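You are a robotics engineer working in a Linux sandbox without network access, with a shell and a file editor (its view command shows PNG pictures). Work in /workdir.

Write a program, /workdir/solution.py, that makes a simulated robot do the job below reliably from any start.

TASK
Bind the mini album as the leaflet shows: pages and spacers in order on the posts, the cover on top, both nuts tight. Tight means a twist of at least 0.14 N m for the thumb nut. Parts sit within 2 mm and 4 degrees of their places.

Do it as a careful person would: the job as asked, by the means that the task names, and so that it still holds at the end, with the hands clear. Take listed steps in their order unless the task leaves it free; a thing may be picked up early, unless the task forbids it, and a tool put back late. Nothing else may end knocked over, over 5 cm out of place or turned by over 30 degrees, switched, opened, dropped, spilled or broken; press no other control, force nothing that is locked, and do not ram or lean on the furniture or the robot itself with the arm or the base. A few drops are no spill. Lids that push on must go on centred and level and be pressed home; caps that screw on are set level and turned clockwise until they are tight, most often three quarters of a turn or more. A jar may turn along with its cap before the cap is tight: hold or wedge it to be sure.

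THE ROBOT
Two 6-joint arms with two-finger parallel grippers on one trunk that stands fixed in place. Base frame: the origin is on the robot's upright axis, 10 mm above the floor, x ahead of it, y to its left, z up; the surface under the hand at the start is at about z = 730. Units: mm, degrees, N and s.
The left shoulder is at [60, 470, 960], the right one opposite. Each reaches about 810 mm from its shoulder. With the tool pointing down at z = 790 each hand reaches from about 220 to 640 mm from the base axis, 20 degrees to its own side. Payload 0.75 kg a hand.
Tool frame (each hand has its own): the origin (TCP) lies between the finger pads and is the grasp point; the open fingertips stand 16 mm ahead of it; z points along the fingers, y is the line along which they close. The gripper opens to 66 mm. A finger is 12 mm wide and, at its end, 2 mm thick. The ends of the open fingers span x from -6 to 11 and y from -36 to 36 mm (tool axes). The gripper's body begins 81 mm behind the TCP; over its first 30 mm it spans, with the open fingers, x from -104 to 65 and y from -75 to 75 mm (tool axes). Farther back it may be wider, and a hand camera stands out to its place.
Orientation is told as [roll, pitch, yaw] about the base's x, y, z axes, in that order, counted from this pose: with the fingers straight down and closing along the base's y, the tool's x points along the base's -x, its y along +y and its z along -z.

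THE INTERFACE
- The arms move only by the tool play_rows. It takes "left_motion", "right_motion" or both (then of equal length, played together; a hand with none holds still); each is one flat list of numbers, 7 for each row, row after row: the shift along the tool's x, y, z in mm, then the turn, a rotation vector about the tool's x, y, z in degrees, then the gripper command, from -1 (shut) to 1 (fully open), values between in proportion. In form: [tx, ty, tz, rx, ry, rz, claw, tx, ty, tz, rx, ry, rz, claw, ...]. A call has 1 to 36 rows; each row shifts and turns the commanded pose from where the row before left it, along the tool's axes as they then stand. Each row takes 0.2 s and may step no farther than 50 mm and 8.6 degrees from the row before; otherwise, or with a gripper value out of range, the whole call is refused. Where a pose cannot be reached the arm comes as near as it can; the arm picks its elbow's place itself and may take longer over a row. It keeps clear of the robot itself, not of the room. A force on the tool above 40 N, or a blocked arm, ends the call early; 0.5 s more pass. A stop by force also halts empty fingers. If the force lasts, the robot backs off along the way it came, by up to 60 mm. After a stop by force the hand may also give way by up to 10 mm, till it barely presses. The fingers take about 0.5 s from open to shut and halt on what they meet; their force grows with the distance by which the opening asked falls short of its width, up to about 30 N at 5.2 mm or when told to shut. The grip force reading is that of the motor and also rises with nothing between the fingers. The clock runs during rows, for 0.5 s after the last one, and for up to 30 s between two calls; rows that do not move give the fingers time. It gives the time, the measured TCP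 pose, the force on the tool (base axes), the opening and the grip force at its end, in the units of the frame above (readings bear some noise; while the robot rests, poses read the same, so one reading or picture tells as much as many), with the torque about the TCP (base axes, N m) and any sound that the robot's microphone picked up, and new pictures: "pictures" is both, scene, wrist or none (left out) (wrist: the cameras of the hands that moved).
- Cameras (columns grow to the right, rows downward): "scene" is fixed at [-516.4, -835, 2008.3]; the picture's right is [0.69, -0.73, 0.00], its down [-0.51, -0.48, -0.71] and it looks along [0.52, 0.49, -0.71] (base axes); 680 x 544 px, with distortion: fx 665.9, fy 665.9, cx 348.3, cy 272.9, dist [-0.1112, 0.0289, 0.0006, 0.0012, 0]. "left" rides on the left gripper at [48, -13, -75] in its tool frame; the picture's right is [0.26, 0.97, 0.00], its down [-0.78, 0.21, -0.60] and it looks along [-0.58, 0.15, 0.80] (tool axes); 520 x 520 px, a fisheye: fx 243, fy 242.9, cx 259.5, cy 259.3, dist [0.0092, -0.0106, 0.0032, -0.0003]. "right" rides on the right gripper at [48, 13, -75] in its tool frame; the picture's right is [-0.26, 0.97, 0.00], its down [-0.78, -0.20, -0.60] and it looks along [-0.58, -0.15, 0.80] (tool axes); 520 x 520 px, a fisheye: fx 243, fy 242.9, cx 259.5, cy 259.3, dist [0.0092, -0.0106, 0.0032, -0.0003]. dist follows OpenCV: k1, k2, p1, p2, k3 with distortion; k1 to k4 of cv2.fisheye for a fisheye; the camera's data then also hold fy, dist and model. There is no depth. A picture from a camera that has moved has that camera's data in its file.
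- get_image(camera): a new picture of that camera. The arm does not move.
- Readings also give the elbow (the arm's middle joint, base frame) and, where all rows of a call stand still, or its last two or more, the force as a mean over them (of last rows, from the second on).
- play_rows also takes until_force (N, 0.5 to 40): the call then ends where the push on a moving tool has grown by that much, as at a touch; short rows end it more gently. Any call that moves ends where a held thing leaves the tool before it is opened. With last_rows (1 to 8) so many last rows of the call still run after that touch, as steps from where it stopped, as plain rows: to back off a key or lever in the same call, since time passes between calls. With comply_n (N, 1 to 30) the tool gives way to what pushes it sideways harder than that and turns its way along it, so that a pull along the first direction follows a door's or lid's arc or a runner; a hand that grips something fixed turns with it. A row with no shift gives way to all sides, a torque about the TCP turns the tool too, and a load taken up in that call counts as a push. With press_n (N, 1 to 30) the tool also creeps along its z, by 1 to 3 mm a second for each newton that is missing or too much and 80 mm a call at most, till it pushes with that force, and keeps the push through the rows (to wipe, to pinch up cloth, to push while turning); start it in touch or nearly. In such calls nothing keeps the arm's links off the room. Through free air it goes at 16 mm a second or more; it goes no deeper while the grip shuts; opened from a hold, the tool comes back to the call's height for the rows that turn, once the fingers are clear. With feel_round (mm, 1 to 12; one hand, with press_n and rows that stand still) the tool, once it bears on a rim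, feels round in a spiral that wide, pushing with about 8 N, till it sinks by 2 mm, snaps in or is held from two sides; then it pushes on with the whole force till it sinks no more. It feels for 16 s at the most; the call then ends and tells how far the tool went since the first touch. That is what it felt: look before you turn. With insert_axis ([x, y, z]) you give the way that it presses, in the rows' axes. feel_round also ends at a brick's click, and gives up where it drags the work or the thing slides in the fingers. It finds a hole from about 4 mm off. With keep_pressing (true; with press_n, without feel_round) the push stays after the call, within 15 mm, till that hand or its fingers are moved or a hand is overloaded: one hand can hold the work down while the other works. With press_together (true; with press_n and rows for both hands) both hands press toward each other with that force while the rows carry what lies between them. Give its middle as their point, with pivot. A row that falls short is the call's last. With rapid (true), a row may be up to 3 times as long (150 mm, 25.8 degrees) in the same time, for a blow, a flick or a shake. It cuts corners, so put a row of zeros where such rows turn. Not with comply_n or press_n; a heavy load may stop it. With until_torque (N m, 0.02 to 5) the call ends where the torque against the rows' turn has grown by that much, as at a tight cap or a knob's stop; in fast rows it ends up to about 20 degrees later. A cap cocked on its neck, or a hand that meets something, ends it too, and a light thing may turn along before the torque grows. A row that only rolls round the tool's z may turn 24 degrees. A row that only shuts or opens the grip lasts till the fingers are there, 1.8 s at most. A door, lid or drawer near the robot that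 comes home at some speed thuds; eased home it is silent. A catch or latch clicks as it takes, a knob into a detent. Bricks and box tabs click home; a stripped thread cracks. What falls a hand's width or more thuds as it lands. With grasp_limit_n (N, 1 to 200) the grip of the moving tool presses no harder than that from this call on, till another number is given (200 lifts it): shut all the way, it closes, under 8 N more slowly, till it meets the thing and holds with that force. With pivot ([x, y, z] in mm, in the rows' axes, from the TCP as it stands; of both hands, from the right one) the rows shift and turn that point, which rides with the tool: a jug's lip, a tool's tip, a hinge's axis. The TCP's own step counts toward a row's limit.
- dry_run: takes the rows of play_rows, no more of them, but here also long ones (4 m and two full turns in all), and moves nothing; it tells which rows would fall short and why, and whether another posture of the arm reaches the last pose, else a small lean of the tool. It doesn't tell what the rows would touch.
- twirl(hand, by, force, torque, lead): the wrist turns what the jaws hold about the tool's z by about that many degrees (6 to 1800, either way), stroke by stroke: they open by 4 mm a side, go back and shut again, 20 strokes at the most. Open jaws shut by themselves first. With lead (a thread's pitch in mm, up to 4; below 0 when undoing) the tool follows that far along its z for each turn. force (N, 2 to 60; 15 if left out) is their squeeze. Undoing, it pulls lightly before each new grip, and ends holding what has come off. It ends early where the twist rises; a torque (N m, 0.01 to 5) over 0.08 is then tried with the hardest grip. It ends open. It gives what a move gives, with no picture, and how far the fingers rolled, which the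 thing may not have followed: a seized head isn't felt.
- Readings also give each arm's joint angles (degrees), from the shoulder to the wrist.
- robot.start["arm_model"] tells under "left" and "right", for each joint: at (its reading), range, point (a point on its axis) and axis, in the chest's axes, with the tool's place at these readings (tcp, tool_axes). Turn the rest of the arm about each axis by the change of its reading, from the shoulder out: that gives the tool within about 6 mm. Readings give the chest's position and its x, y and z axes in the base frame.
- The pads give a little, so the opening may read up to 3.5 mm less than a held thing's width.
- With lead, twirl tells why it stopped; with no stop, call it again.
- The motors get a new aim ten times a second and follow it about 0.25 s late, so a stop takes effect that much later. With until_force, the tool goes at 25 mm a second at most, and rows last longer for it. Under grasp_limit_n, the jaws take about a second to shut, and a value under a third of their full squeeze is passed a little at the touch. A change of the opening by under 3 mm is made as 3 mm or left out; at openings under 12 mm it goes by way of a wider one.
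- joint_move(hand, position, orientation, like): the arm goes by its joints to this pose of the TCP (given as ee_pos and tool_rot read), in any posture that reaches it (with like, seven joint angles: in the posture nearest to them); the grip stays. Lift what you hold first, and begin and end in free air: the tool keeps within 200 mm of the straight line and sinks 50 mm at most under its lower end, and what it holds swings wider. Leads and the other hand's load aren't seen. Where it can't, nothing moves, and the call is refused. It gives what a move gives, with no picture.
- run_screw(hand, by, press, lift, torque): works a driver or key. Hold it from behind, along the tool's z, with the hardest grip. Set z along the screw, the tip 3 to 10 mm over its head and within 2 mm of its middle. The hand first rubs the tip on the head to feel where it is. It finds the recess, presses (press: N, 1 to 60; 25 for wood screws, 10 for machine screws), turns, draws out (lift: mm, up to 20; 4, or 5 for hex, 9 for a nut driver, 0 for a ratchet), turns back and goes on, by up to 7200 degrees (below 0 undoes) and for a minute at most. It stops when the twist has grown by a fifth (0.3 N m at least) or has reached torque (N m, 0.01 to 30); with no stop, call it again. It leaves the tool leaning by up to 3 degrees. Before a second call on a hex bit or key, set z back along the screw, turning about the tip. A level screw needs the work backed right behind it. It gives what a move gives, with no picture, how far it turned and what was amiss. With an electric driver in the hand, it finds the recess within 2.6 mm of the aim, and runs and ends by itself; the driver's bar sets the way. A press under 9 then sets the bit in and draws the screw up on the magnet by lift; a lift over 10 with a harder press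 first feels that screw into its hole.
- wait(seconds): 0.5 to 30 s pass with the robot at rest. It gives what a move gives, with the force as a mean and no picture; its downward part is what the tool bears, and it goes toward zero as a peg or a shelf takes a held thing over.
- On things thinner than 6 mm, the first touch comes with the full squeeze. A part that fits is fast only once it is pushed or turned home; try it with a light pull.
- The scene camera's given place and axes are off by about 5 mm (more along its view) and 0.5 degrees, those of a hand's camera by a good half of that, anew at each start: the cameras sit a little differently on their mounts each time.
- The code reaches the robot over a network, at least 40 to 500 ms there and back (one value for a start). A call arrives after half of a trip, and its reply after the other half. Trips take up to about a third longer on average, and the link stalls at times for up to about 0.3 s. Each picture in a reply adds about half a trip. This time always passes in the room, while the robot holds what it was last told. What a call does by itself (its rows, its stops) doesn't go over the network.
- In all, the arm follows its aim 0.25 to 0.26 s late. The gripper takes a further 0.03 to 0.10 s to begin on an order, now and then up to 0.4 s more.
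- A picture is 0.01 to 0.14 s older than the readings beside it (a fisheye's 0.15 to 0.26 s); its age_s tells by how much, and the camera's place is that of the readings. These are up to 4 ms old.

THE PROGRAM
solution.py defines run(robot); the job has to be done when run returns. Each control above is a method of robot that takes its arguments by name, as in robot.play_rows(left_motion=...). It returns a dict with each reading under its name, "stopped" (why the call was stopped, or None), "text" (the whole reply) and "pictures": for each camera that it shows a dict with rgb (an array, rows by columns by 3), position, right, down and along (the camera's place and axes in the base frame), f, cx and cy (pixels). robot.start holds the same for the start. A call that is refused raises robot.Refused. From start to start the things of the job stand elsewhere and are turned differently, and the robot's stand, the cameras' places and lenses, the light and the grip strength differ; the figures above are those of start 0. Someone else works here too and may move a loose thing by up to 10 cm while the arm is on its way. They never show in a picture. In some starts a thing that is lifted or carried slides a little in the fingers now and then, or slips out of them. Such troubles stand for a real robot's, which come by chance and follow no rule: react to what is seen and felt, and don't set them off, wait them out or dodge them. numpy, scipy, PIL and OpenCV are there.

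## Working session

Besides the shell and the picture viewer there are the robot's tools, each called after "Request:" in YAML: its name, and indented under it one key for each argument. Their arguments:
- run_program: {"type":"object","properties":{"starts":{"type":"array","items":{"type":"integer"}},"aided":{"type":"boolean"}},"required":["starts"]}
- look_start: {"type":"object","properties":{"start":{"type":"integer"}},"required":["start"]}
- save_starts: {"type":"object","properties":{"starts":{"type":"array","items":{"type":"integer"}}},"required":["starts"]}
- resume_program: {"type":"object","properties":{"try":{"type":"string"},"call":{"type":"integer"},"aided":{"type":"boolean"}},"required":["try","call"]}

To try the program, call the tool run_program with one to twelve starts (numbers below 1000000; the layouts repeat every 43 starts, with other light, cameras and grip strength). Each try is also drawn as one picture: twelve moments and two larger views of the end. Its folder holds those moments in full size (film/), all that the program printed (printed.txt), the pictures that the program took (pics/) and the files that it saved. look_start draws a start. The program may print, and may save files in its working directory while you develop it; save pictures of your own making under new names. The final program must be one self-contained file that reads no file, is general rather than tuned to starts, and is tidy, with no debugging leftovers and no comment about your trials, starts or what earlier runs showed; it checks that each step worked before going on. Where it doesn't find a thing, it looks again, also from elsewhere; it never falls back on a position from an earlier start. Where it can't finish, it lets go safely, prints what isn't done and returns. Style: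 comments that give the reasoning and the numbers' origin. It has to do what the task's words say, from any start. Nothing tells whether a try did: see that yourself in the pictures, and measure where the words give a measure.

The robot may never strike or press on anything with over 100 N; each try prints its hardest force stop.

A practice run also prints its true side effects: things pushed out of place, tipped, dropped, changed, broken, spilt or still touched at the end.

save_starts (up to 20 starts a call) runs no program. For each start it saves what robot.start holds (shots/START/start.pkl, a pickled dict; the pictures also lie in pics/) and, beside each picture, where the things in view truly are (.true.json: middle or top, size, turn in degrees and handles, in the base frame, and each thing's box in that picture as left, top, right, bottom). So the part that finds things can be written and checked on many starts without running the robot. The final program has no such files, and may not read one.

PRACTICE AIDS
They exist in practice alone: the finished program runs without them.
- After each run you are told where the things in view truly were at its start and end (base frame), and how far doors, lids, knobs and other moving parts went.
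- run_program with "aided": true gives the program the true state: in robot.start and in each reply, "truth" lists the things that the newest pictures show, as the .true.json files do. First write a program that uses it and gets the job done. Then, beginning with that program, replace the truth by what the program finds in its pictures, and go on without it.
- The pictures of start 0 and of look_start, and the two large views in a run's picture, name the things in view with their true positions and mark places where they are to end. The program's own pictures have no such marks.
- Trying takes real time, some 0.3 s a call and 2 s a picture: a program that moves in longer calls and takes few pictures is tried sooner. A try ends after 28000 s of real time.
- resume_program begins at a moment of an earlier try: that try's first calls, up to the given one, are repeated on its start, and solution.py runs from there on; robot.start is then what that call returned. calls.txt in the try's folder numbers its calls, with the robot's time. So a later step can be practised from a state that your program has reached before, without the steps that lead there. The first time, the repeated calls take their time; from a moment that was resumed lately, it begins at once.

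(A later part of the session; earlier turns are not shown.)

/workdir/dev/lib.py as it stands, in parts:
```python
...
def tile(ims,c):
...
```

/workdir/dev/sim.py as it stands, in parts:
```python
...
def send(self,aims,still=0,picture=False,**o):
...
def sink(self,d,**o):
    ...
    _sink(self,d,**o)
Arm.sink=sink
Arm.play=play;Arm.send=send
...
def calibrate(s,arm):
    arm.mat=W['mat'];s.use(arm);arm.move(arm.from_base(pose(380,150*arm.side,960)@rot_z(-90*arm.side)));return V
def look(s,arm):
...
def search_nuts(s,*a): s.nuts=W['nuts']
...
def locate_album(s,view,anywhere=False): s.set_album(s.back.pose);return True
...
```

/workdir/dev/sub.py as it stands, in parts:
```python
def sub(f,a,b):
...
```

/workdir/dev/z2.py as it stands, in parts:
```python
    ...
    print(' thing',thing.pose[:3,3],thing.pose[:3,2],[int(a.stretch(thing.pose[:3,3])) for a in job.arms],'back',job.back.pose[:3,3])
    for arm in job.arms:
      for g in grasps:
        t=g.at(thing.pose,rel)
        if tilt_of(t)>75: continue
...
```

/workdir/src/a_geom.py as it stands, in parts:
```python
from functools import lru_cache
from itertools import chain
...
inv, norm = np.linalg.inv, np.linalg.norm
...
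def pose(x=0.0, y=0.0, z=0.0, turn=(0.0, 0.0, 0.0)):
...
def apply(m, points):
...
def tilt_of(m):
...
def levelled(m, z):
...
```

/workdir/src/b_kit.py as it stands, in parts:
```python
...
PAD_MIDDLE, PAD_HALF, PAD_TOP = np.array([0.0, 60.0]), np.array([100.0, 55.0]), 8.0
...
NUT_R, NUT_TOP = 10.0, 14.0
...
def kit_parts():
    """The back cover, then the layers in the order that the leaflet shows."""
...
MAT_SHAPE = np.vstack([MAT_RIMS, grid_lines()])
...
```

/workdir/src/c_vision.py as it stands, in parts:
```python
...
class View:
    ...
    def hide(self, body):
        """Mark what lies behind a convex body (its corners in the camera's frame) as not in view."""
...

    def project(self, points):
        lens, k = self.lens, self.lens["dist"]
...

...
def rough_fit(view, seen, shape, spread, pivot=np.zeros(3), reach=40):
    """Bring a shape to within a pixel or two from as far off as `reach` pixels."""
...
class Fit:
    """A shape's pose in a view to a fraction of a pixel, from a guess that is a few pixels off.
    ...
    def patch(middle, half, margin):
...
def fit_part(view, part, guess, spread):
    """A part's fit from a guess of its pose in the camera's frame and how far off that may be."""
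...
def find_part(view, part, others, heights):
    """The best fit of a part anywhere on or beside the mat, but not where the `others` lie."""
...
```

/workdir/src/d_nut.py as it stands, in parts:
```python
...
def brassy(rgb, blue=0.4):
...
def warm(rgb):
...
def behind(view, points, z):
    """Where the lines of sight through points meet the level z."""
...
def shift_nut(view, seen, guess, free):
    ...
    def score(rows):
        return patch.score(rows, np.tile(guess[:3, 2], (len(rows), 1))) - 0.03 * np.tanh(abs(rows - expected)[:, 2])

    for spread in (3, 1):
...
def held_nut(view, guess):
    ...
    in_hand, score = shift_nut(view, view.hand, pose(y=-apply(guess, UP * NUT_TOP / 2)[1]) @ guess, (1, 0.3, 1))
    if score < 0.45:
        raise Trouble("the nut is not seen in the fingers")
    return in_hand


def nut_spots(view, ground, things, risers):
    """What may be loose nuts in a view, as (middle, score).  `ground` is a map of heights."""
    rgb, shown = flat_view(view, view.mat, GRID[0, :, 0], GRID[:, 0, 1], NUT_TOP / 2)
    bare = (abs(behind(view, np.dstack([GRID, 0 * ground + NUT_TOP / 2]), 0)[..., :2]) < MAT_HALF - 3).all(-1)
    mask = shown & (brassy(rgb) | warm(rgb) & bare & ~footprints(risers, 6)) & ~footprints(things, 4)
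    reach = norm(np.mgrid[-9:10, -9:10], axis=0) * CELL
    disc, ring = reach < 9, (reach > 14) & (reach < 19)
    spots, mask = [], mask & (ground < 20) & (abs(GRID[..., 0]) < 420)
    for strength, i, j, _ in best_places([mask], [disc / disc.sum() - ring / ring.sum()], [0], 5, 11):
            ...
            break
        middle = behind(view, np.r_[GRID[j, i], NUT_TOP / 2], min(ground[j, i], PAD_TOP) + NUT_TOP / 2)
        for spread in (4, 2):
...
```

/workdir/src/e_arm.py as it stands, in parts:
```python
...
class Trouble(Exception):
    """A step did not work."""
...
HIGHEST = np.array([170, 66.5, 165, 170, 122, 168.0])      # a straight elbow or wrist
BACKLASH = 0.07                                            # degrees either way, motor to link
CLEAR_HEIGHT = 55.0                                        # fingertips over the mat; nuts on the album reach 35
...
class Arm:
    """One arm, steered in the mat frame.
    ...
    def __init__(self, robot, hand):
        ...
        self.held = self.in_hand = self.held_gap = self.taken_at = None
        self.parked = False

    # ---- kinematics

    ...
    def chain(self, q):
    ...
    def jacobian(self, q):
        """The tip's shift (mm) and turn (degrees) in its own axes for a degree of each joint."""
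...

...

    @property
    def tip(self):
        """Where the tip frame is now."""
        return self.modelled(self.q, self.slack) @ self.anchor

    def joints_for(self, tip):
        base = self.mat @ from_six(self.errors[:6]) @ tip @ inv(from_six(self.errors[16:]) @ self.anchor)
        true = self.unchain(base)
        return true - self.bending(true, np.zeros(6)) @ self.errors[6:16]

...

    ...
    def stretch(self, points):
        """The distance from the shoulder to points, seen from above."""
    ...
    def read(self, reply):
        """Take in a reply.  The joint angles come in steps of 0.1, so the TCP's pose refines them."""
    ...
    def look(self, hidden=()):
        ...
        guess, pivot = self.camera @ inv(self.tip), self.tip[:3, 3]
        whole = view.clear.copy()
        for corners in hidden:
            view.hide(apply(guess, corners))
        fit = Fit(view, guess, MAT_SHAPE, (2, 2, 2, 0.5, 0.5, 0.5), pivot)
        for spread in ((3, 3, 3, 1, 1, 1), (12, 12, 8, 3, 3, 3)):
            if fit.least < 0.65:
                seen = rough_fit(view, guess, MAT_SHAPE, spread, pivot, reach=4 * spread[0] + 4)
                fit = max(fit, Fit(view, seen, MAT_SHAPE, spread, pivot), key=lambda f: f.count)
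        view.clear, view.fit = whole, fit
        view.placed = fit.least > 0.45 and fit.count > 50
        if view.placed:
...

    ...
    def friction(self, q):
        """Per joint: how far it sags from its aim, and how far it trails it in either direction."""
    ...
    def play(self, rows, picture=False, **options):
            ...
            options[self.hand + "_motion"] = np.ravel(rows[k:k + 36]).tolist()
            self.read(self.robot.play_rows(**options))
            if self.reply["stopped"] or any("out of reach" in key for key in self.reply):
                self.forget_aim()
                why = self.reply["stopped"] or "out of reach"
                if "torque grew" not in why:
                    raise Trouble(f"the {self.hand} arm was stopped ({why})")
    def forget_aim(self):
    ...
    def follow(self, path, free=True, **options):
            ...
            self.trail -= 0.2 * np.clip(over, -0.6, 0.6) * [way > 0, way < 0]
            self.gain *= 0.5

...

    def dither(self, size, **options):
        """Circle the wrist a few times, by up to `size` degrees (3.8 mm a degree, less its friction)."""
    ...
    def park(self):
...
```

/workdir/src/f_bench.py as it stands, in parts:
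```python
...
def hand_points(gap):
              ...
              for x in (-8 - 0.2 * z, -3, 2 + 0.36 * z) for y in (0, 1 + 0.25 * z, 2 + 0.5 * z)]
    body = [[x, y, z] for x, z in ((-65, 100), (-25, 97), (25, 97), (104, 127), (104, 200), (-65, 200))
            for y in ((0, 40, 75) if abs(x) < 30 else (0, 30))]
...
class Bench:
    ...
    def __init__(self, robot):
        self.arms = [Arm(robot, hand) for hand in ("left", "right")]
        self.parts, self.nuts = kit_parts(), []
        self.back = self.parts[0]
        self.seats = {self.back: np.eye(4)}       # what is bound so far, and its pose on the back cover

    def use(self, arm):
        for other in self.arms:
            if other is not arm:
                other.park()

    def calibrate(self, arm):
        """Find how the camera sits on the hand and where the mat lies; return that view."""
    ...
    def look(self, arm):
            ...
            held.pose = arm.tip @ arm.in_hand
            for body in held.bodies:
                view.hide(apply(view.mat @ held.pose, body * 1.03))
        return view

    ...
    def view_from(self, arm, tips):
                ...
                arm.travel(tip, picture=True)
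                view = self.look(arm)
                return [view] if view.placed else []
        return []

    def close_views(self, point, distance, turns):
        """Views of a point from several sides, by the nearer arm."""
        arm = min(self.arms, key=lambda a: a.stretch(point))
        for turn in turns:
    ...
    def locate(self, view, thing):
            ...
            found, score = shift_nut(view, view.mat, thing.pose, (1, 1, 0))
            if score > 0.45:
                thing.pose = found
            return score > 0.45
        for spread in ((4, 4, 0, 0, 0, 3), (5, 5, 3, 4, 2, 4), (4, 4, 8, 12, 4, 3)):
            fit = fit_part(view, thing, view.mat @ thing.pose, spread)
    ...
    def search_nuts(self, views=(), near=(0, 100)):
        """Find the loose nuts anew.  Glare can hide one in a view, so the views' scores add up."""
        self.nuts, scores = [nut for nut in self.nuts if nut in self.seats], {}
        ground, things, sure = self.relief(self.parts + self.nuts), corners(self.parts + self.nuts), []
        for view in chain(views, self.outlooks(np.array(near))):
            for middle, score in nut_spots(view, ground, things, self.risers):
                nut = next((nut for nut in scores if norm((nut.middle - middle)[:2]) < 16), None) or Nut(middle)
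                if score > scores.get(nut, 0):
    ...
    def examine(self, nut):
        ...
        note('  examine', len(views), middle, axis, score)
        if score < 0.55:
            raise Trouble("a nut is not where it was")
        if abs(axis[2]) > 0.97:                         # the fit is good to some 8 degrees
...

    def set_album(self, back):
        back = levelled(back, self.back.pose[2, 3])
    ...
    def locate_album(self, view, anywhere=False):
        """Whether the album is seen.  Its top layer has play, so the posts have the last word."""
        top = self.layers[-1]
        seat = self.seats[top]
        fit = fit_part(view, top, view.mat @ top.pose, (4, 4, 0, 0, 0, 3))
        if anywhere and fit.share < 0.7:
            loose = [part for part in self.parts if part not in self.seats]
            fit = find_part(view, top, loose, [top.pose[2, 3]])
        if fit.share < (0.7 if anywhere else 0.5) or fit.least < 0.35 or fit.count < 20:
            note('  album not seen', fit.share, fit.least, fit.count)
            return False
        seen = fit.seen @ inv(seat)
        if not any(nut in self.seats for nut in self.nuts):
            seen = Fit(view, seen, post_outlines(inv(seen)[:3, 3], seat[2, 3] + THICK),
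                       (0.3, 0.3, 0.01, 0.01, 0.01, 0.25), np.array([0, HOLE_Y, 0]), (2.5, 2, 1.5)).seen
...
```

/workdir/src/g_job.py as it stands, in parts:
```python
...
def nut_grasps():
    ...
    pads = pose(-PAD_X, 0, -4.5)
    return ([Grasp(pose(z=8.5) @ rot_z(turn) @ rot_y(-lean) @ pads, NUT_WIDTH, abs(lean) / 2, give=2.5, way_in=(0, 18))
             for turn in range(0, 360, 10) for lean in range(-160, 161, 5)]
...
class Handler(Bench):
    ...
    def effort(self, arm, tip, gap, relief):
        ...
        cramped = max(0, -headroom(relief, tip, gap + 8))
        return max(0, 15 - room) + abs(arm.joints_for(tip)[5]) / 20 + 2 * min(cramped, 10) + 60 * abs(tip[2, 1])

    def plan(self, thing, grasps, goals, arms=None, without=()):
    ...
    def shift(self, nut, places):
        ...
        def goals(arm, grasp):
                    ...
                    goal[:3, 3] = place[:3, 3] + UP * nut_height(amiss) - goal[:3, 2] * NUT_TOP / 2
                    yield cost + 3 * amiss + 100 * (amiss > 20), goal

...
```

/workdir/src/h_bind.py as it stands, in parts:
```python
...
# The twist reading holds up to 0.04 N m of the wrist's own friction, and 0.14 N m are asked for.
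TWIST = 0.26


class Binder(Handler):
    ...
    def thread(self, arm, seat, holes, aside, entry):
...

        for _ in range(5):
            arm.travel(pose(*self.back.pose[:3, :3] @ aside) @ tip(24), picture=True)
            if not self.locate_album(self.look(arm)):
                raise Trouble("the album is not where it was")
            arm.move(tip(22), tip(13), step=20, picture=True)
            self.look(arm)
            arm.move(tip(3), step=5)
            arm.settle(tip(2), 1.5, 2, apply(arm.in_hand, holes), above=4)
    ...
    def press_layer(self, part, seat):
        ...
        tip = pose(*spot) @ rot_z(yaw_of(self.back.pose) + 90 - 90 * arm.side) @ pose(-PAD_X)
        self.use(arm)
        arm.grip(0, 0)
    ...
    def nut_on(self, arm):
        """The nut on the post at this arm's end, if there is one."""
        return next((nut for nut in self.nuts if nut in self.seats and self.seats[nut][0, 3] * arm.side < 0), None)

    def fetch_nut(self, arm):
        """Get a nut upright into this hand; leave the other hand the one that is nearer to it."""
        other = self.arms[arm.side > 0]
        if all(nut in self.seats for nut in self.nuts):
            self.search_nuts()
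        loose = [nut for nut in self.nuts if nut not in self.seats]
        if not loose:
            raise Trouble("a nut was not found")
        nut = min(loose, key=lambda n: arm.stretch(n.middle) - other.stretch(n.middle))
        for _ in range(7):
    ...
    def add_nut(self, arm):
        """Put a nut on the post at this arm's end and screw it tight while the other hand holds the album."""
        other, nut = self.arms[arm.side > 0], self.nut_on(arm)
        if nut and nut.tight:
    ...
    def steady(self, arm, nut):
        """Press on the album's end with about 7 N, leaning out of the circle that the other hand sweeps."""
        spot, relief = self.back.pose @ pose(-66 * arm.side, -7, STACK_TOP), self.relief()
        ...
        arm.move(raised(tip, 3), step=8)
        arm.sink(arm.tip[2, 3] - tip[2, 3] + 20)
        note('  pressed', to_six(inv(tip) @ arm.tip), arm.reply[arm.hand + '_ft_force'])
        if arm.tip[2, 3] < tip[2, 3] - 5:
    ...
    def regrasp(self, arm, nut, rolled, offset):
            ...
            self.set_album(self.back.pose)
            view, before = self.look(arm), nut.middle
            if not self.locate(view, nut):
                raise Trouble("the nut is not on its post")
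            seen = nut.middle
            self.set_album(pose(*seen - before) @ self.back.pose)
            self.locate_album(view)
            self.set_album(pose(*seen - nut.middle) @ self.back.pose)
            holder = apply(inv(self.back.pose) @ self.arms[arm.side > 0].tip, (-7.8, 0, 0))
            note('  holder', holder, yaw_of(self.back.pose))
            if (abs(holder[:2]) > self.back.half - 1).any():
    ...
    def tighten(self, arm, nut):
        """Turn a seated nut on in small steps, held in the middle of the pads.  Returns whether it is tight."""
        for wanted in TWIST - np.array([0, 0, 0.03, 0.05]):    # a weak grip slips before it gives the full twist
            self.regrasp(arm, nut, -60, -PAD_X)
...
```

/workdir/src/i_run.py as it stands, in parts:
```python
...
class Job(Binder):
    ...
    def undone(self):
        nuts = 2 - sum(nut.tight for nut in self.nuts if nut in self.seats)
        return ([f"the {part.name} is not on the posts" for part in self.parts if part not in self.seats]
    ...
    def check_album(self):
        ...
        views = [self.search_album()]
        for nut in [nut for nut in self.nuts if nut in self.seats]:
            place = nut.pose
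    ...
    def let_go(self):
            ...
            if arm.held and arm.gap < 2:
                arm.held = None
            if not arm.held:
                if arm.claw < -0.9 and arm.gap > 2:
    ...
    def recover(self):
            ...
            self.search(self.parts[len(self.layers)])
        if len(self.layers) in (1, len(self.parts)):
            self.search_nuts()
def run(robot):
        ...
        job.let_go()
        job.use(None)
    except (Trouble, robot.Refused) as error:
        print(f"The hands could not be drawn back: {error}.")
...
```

```bash
cd /workdir/dev && grep -B2 'TROUBLE the thumb' ../runs/036_start5/notes.txt | cut -c1-100; python - <<'E'
from sub import sub
# arms
sub('e_arm.py','''BACKLASH = 0.07 ''','''STIFFNESS = np.repeat([4.5, 2.2], 3)                       # N m for a degree that a joint is held back
BACKLASH = 0.07 ''')
sub('e_arm.py','''        self.parked = False

    # ---- kin''','''        self.other, self.parked = None, False

    # ---- kin''')
sub('e_arm.py','''            self.read(self.robot.play_rows(**options))
''','''            self.read(self.robot.play_rows(**options))
            self.other.read(self.reply)
            if self.reply["stopped"]:                           # a stop resets the aims of both hands
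                self.other.forget_aim()
''')
sub('e_arm.py','self.gain *= 0.5','self.gain = max(0.25, self.gain / 2)')
sub('e_arm.py','''    def dither(self''','''    def press(self, force):
        """Bear down on what the tip touches.  It doesn't slide if each joint is aimed ahead by what it gives."""
        levers = np.degrees(self.jacobian(self.q)[:3].T @ -self.tip[2, :3]) / 1000
        sag, band = self.friction(self.q)
        aim = self.q - sag + band * np.tanh(levers / 0.2) + force * levers / STIFFNESS
        self.send(np.linspace(self.asked, aim, 5)[1:])

    def dither(self''')
sub('e_arm.py','''        whole = view.clear.copy()
        for corners in hidden:
            view.hide(apply(guess, corners))
        fit = Fit(view, guess,''','''        bare = view.masked(guess, hidden)
        fit = Fit(bare, guess,''')
sub('e_arm.py','''rough_fit(view, guess, MAT_SHAPE''','''rough_fit(bare, guess, MAT_SHAPE''')
sub('e_arm.py','''Fit(view, seen, MAT_SHAPE''','''Fit(bare, seen, MAT_SHAPE''')
sub('e_arm.py','''        view.clear, view.fit = whole, fit
''','')
sub('c_vision.py','''    def project(self''','''    def masked(self, seen, bodies):
        """A copy of the view in which these bodies, given in the frame `seen`, are hidden as well."""
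        view = copy(self)
        view.clear = self.clear.copy()
        for body in bodies:
            view.hide(apply(seen, body))
        return view

    def project(self''')
sub('a_geom.py','from functools','from copy import copy\nfrom functools')
# nuts
sub('d_nut.py','''    if score < 0.45:
        raise Trouble("the nut is not seen in the fingers")
    return in_hand
''','''    return in_hand if score > 0.6 else guess                     # it may mirror the black fingers
''')
sub('d_nut.py','''- 0.03 * np.tanh(abs(rows - expected)[:, 2])
''','''- 0.03 * np.tanh(norm((rows - expected) / (6, 6, 1), axis=1))
''')
sub('d_nut.py','''        return patch.score(rows, np.tile(guess[:3, 2], (len(rows), 1))) - 0.03 * np.tanh(norm((rows - expected) / (6, 6, 1), axis=1))
''','''        unlikely = 0.03 * np.tanh(norm((rows - expected) / (6, 6, 1), axis=1))
        return patch.score(rows, np.tile(guess[:3, 2], (len(rows), 1))) - unlikely
''')
sub('d_nut.py','''def nut_spots(view, ground, things, risers):
    """What may be loose nuts in a view, as (middle, score).  `ground` is a map of heights."""''','''def nut_spots(view, ground, wooden):
    """What may be loose nuts in a view, as (middle, score).

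    ground: a map of heights; wooden: the bodies in view that are as warm in colour as glare on brass.
    """''')
sub('d_nut.py','''    mask = shown & (brassy(rgb) | warm(rgb) & bare & ~footprints(risers, 6)) & ~footprints(things, 4)
''','''    bare &= ~footprints([behind(view, body, NUT_TOP / 2) for body in wooden], 6)
    mask = (brassy(rgb) | warm(rgb) & bare) & (widened(np.uint8(~shown), 2) == 0)
''')
sub('d_nut.py','(ground < 20)','(ground < 25)')
sub('d_nut.py','min(ground[j, i], PAD_TOP) + NUT_TOP / 2','ground[j, i] + NUT_TOP / 2')
# bench
sub('f_bench.py','''        self.parts, self.nuts = kit_parts(), []
''','''        self.arms[0].other, self.arms[1].other = self.arms[::-1]
        self.parts, self.nuts = kit_parts(), []
''')
sub('f_bench.py','''    def use(self, arm):
        for other in self.arms:
            if other is not arm:
                other.park()

''','')
sub('f_bench.py','((-65, 100), (-25, 97), (25, 97), (104, 127)','((-65, 93), (-25, 93), (25, 93), (104, 123)')
sub('f_bench.py','''            for body in held.bodies:
                view.hide(apply(view.mat @ held.pose, body * 1.03))
''','''            view = view.masked(view.mat @ held.pose, [body * 1.03 for body in held.bodies])
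''')
sub('f_bench.py','''            if score > 0.45:
                thing.pose = found
            return score > 0.45
''','''            if score > 0.5:
                thing.pose = found
            return score > 0.2
''')
sub('f_bench.py','''        self.nuts, scores = [nut for nut in self.nuts if nut in self.seats], {}
        ground, things, sure = self.relief(self.parts + self.nuts), corners(self.parts + self.nuts), []
        for view in chain(views, self.outlooks(np.array(near))):
            for middle, score in nut_spots(view, ground, things, self.risers):
''','''        self.nuts, scores, sure = self.nuts_on, {}, []
        covered = self.parts[-1] in self.seats                  # then a nut may have been dropped on the album
        hidden = corners(self.nuts) + (self.tabs if covered else corners(self.parts))
        ground, wooden = self.relief(self.nuts + self.parts * (not covered)), self.risers + corners(self.parts)
        for view in chain(views, self.outlooks(np.array(near))):
            for middle, score in nut_spots(view.masked(view.mat, hidden), ground, wooden):
''')
sub('f_bench.py','''        if score < 0.55:
            raise''','''        if score < 0.55 or any(norm((other.middle - middle)[:2]) < 14 for other in self.nuts if other is not nut):
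            self.nuts.remove(nut)
            raise''')
sub('f_bench.py','''    def set_album(self''','''    @property
    def nuts_on(self):
        return [nut for nut in self.nuts if nut in self.seats]

    @property
    def tabs(self):
        return [apply(part.pose, part.bodies[1]) for part in self.parts if part.tab is not None]

    def set_album(self''')
sub('f_bench.py','''        top = self.layers[-1]
        seat = self.seats[top]
        fit = fit_part(view, top, view.mat @ top.pose, (4, 4, 0, 0, 0, 3))
        if anywhere and fit.share < 0.7:
            loose = [part for part in self.parts if part not in self.seats]
            fit = find_part(view, top, loose, [top.pose[2, 3]])
        if fit.share < (0.7 if anywhere else 0.5) or fit.least < 0.35 or fit.count < 20:
''','''        top = self.layers[-1]
        seat, guess = self.seats[top], view.mat @ top.pose
        for spread in [(4, 4, 0, 0, 0, 3), (7, 7, 1.5, 1.5, 1, 6)] + [None] * anywhere:
            if not spread:
                loose = [part for part in self.parts if part not in self.seats]
                guess = find_part(view, top, loose, [top.pose[2, 3]]).seen
            nuts = [apply(self.seats[nut], nut.bodies[0]) for nut in self.nuts_on]
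            fit = fit_part(view.masked(guess @ inv(seat), nuts), top, guess, spread or (2, 2, 1, 1, 1, 1))
            if fit.share > 0.6 and fit.least > 0.4 and fit.count > 20:
                break
        else:
''')
sub('f_bench.py','if not any(nut in self.seats for nut in self.nuts):','if not self.nuts_on:')
# handler
sub('g_job.py','NUT_WIDTH, abs(lean) / 2, give=2.5, way_in=(0, 18))','NUT_WIDTH, min(abs(lean), 45) / 2,\n                   give=2.5, way_in=(0, 18))')
sub('g_job.py','''        return max(0, 15 - room) + abs(arm.joints_for(tip)[5]) / 20 + 2 * min(cramped, 10) + 60 * abs(tip[2, 1])
''','''        askew = 60 * abs(tip[2, 1]) + 2 * max(0, tilt_of(tip) - 42)
        return max(0, 15 - room) + abs(arm.joints_for(tip)[5]) / 20 + 2 * min(cramped, 10) + askew
''')
sub('g_job.py','yield cost + 3 * amiss + 100 * (amiss > 20), goal','yield cost + np.interp(amiss, (0, 20, 21, 100, 180), (0, 60, 160, 180, 500)), goal')
# binder
sub('h_bind.py','''        for _ in range(5):
            arm.travel(pose(*self.back.pose[:3, :3] @ aside)''','''        taken = arm.in_hand
        for _ in range(5):
            arm.travel(pose(*self.back.pose[:3, :3] @ aside)''')
sub('h_bind.py','''            self.look(arm)
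            arm.move(tip(3), step=5)
''','''            self.look(arm)
            if arm.held in self.nuts and norm((arm.in_hand - taken)[:3, 3]) > 2.5:    # then it may be askew, too
                raise Trouble("the nut slid in the fingers")
            arm.move(tip(3), step=5)
''')
sub('h_bind.py','''next((nut for nut in self.nuts if nut in self.seats and self.seats[nut][0, 3] * arm.side < 0), None)''','''next((nut for nut in self.nuts_on if self.seats[nut][0, 3] * arm.side < 0), None)''')
sub('h_bind.py','''        other = self.arms[arm.side > 0]
        if all(nut in self.seats for nut in self.nuts):
            self.search_nuts()
''','')
sub('h_bind.py','- other.stretch(n.middle)','- arm.other.stretch(n.middle)')
sub('h_bind.py','other, nut = self.arms[arm.side > 0], self.nut_on(arm)','other, nut = arm.other, self.nut_on(arm)')
sub('h_bind.py','''        arm.sink(arm.tip[2, 3] - tip[2, 3] + 20)
''','''        arm.sink(arm.tip[2, 3] - tip[2, 3] + 1)
        arm.press(HOLD / 2)
        arm.press(HOLD)
''')
sub('h_bind.py',"Press on the album's end with about 7 N,","Press on the album's end,")
sub('h_bind.py','TWIST = 0.26\n','TWIST = 0.26\nHOLD = 9.0                         # N on the album; that twist pushes its far end aside with 2 N\n')
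sub('h_bind.py','''            view, before = self.look(arm), nut.middle
            if not self.locate(view, nut):
                raise Trouble("the nut is not on its post")
            seen = nut.middle
            self.set_album(pose(*seen - before) @ self.back.pose)
            self.locate_album(view)
            self.set_album(pose(*seen - nut.middle) @ self.back.pose)
            holder = apply(inv(self.back.pose) @ self.arms[arm.side > 0].tip, (-7.8, 0, 0))
''','''            view = self.look(arm)
            leeway, post = 4 if self.locate_album(view) else 7, nut.middle
            if not self.locate(view, nut) or norm(nut.middle - post) > leeway:
                raise Trouble("the nut is not on its post")
            self.set_album(pose(*nut.middle - post) @ self.back.pose)
            holder = apply(inv(self.back.pose) @ arm.other.tip, (-7.8, 0, 0))
''')
sub('h_bind.py','''        for wanted in TWIST''','''        arm.other.press(HOLD)                                  # the stop on torque has taken its push off
        for wanted in TWIST''')
# run
sub('i_run.py','for nut in self.nuts if nut in self.seats)','for nut in self.nuts_on)')
sub('i_run.py','[nut for nut in self.nuts if nut in self.seats]','self.nuts_on')
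sub('i_run.py','''                arm.held = None
''','''                lost, arm.held = arm.held, None
                lost.pose = levelled(lost.pose, height_at(self.relief([lost]), lost.pose[:3, 3]))
''')
sub('i_run.py','if len(self.layers) in (1, len(self.parts)):','if len(self.nuts) < 2:')
sub('i_run.py','''        job.use(None)
''','''        for arm in job.arms:
            arm.park()
''')
import glob
for f in glob.glob('/workdir/src/*.py')+['sim.py']:
    s=open(f).read();open(f,'w').write(s.replace('self.use(arm)','arm.other.park()').replace('s.use(arm)','arm.other.park()').replace('job.use(None)','[a.park() for a in job.arms]'))
s=open('sim.py').read();s=s.replace("d-=8","d-=1").replace("Arm.sink=sink","Arm.sink=sink;Arm.press=lambda *a:None");open('sim.py','w').write(s)
E
cat y8.py; export OMP_NUM_THREADS=1; python sim.py 0 5 6 9 12 13 14 18 20 22| grep -v 'examine 2' | cut -c1-170
```

```text
[c212 v91]   nut 1.37 [-159.09  192.03   -2.  ] [ 0.19 -1.13 -0.  ]
[c213 v92]   nut 0.43 [-157.1   191.46   -2.  ] [ 1.99 -0.58  0.  ]
[c213 v92] TROUBLE the thumb nut is not where it was ['run', 'work', 'g', 'add_nut', 'fetch_nut', 's
from show import *
import lib
lib.note=lambda *a:print('     ',*[round(x,2) if isinstance(x,float) else x for x in a])
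class R: start=pickle.load(open('../shots/2/start.pkl','rb'))
s=Binder(R)
for a in s.arms: a.mat=pose(425,0,748)@rot_z(-92)
V=load('022*2')['views']
for i in (0,1,5,6,7):
    t=time.time();print(i);nut_spots(view(V[i]),s.relief(s.parts),corners(s.parts),s.risers);print(time.time()-t)
 0 ok bac:r0 blu:r0 fir:r0 yel:l0 sec:l0 gre:l0 fro:r0 thu:r12 ->0 thu:l0 thu:r0 c243 p86 3s
      right examine>close_views>view_from>travel>move hand -4 [  86.5 -108.9   58.8] held 99 other 364
 5 ok thu:r0 ->0 bac:r0 blu:r0 fir:r0 yel:l0 sec:l0 gre:l0 fro:r0 thu:l40 ->100 thu:l45 ->0 thu:l0 thu:r0 c277 p101 4s
 6 ok bac:l0 blu:r8 fir:r8 yel:l0 sec:l0 gre:l0 fro:r8 thu:l17 ->90 thu:l45 ->0 thu:l0 thu:r20 ->0 thu:r0 c280 p101 4s
 9 ok bac:r8 blu:r0 fir:r0 yel:l0 sec:l0 gre:l0 fro:r0 thu:r32 ->5 thu:l0 thu:r20 ->0 thu:r0 c261 p93 3s
12 ok bac:l0 blu:r16 fir:r0 yel:l0 sec:l0 gre:l0 fro:r0 thu:l20 ->0 thu:l0 thu:r45 ->0 thu:r0 c263 p93 3s
13 ok bac:r16 blu:r0 fir:r0 yel:l0 sec:l0 gre:l0 fro:r0 thu:r35 ->0 thu:l0 thu:r0 c248 p87 2s
14 ok bac:l16 blu:r0 fir:r0 yel:l0 sec:l0 gre:l0 fro:r0 thu:l0 thu:l50 ->5 thu:r0 c249 p87 2s
18 ok bac:r8 blu:r0 fir:r0 yel:l8 sec:l0 gre:l30T gre:r0 fro:r0 thu:r45 ->5 thu:l20 ->0 thu:l0 thu:r18 ->0 thu:r0 c286 p105 7s
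      right shift>carry>pick>pick>move hand -46 [-62.5 206.7  -7.1] held 99 other 471
20 ok bac:r24 blu:r0 fir:r0 yel:l0 sec:l0 gre:l16 fro:r0 thu:l0 thu:r40 ->0 thu:r0 c247 p87 3s
22 ok bac:r0 blu:r30T blu:r0 fir:r0 yel:l0 sec:l0 gre:l0 fro:r4 thu:l13 ->15 thu:l0 thu:r0 c258 p92 3s
```

```bash
cd /workdir && ls && wc -l src/*.py && cat mk.sh t.sh n.sh st.sh && ./mk.sh && python -c "import ast;ast.parse(open('solution.py').read())" && wc solution.py
```

```text
__pycache__
dev
mk.sh
n.sh
pics
runs
shots
solution.py
src
st.sh
start0
t.sh
   85 src/a_geom.py
  156 src/b_kit.py
  333 src/c_vision.py
  147 src/d_nut.py
  339 src/e_arm.py
  274 src/f_bench.py
  208 src/g_job.py
  300 src/h_bind.py
   95 src/i_run.py
   64 src/z_dev.py
 2001 total
#!/bin/bash
# usage: mk.sh [extra files]  -> dev build ; mk.sh final
cd /workdir
if [ "$1" = final ]; then cat src/[a-y]*.py | grep -v '^ *note(' > solution.py; else cat src/[a-y]*.py "$@" src/z_dev.py > solution.py; fi
python -m py_compile solution.py
#!/bin/bash
# key lines of the latest runs
cd /workdir; n=$(ls runs | tail -1 | cut -d_ -f1); for d in runs/${1:-${n}_*}; do echo "== $d"; grep -E "${2:-TROUBLE|Error|twist|pressed|!! .*force}" $d/notes.txt | cut -c1-200; done
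#!/bin/bash
cd /workdir; n=$(ls runs | tail -1 | cut -d_ -f1); for d in runs/${1:-${n}_*}; do echo "== $d"; cat $d/notes.txt; done
#!/bin/bash
# st.sh run call -> dev/state.py
cd /workdir; python - "$@" <<'P'
import sys,pickle,glob
S=pickle.load(open(glob.glob(f'runs/{sys.argv[1]}')[0]+'/log.pkl','rb'))['snaps'];print(sorted(S))
open('dev/state.py','w').write(f'STATE = {S[int(sys.argv[2])]!r}\n')
P
 2001 12509 97641 solution.py
```

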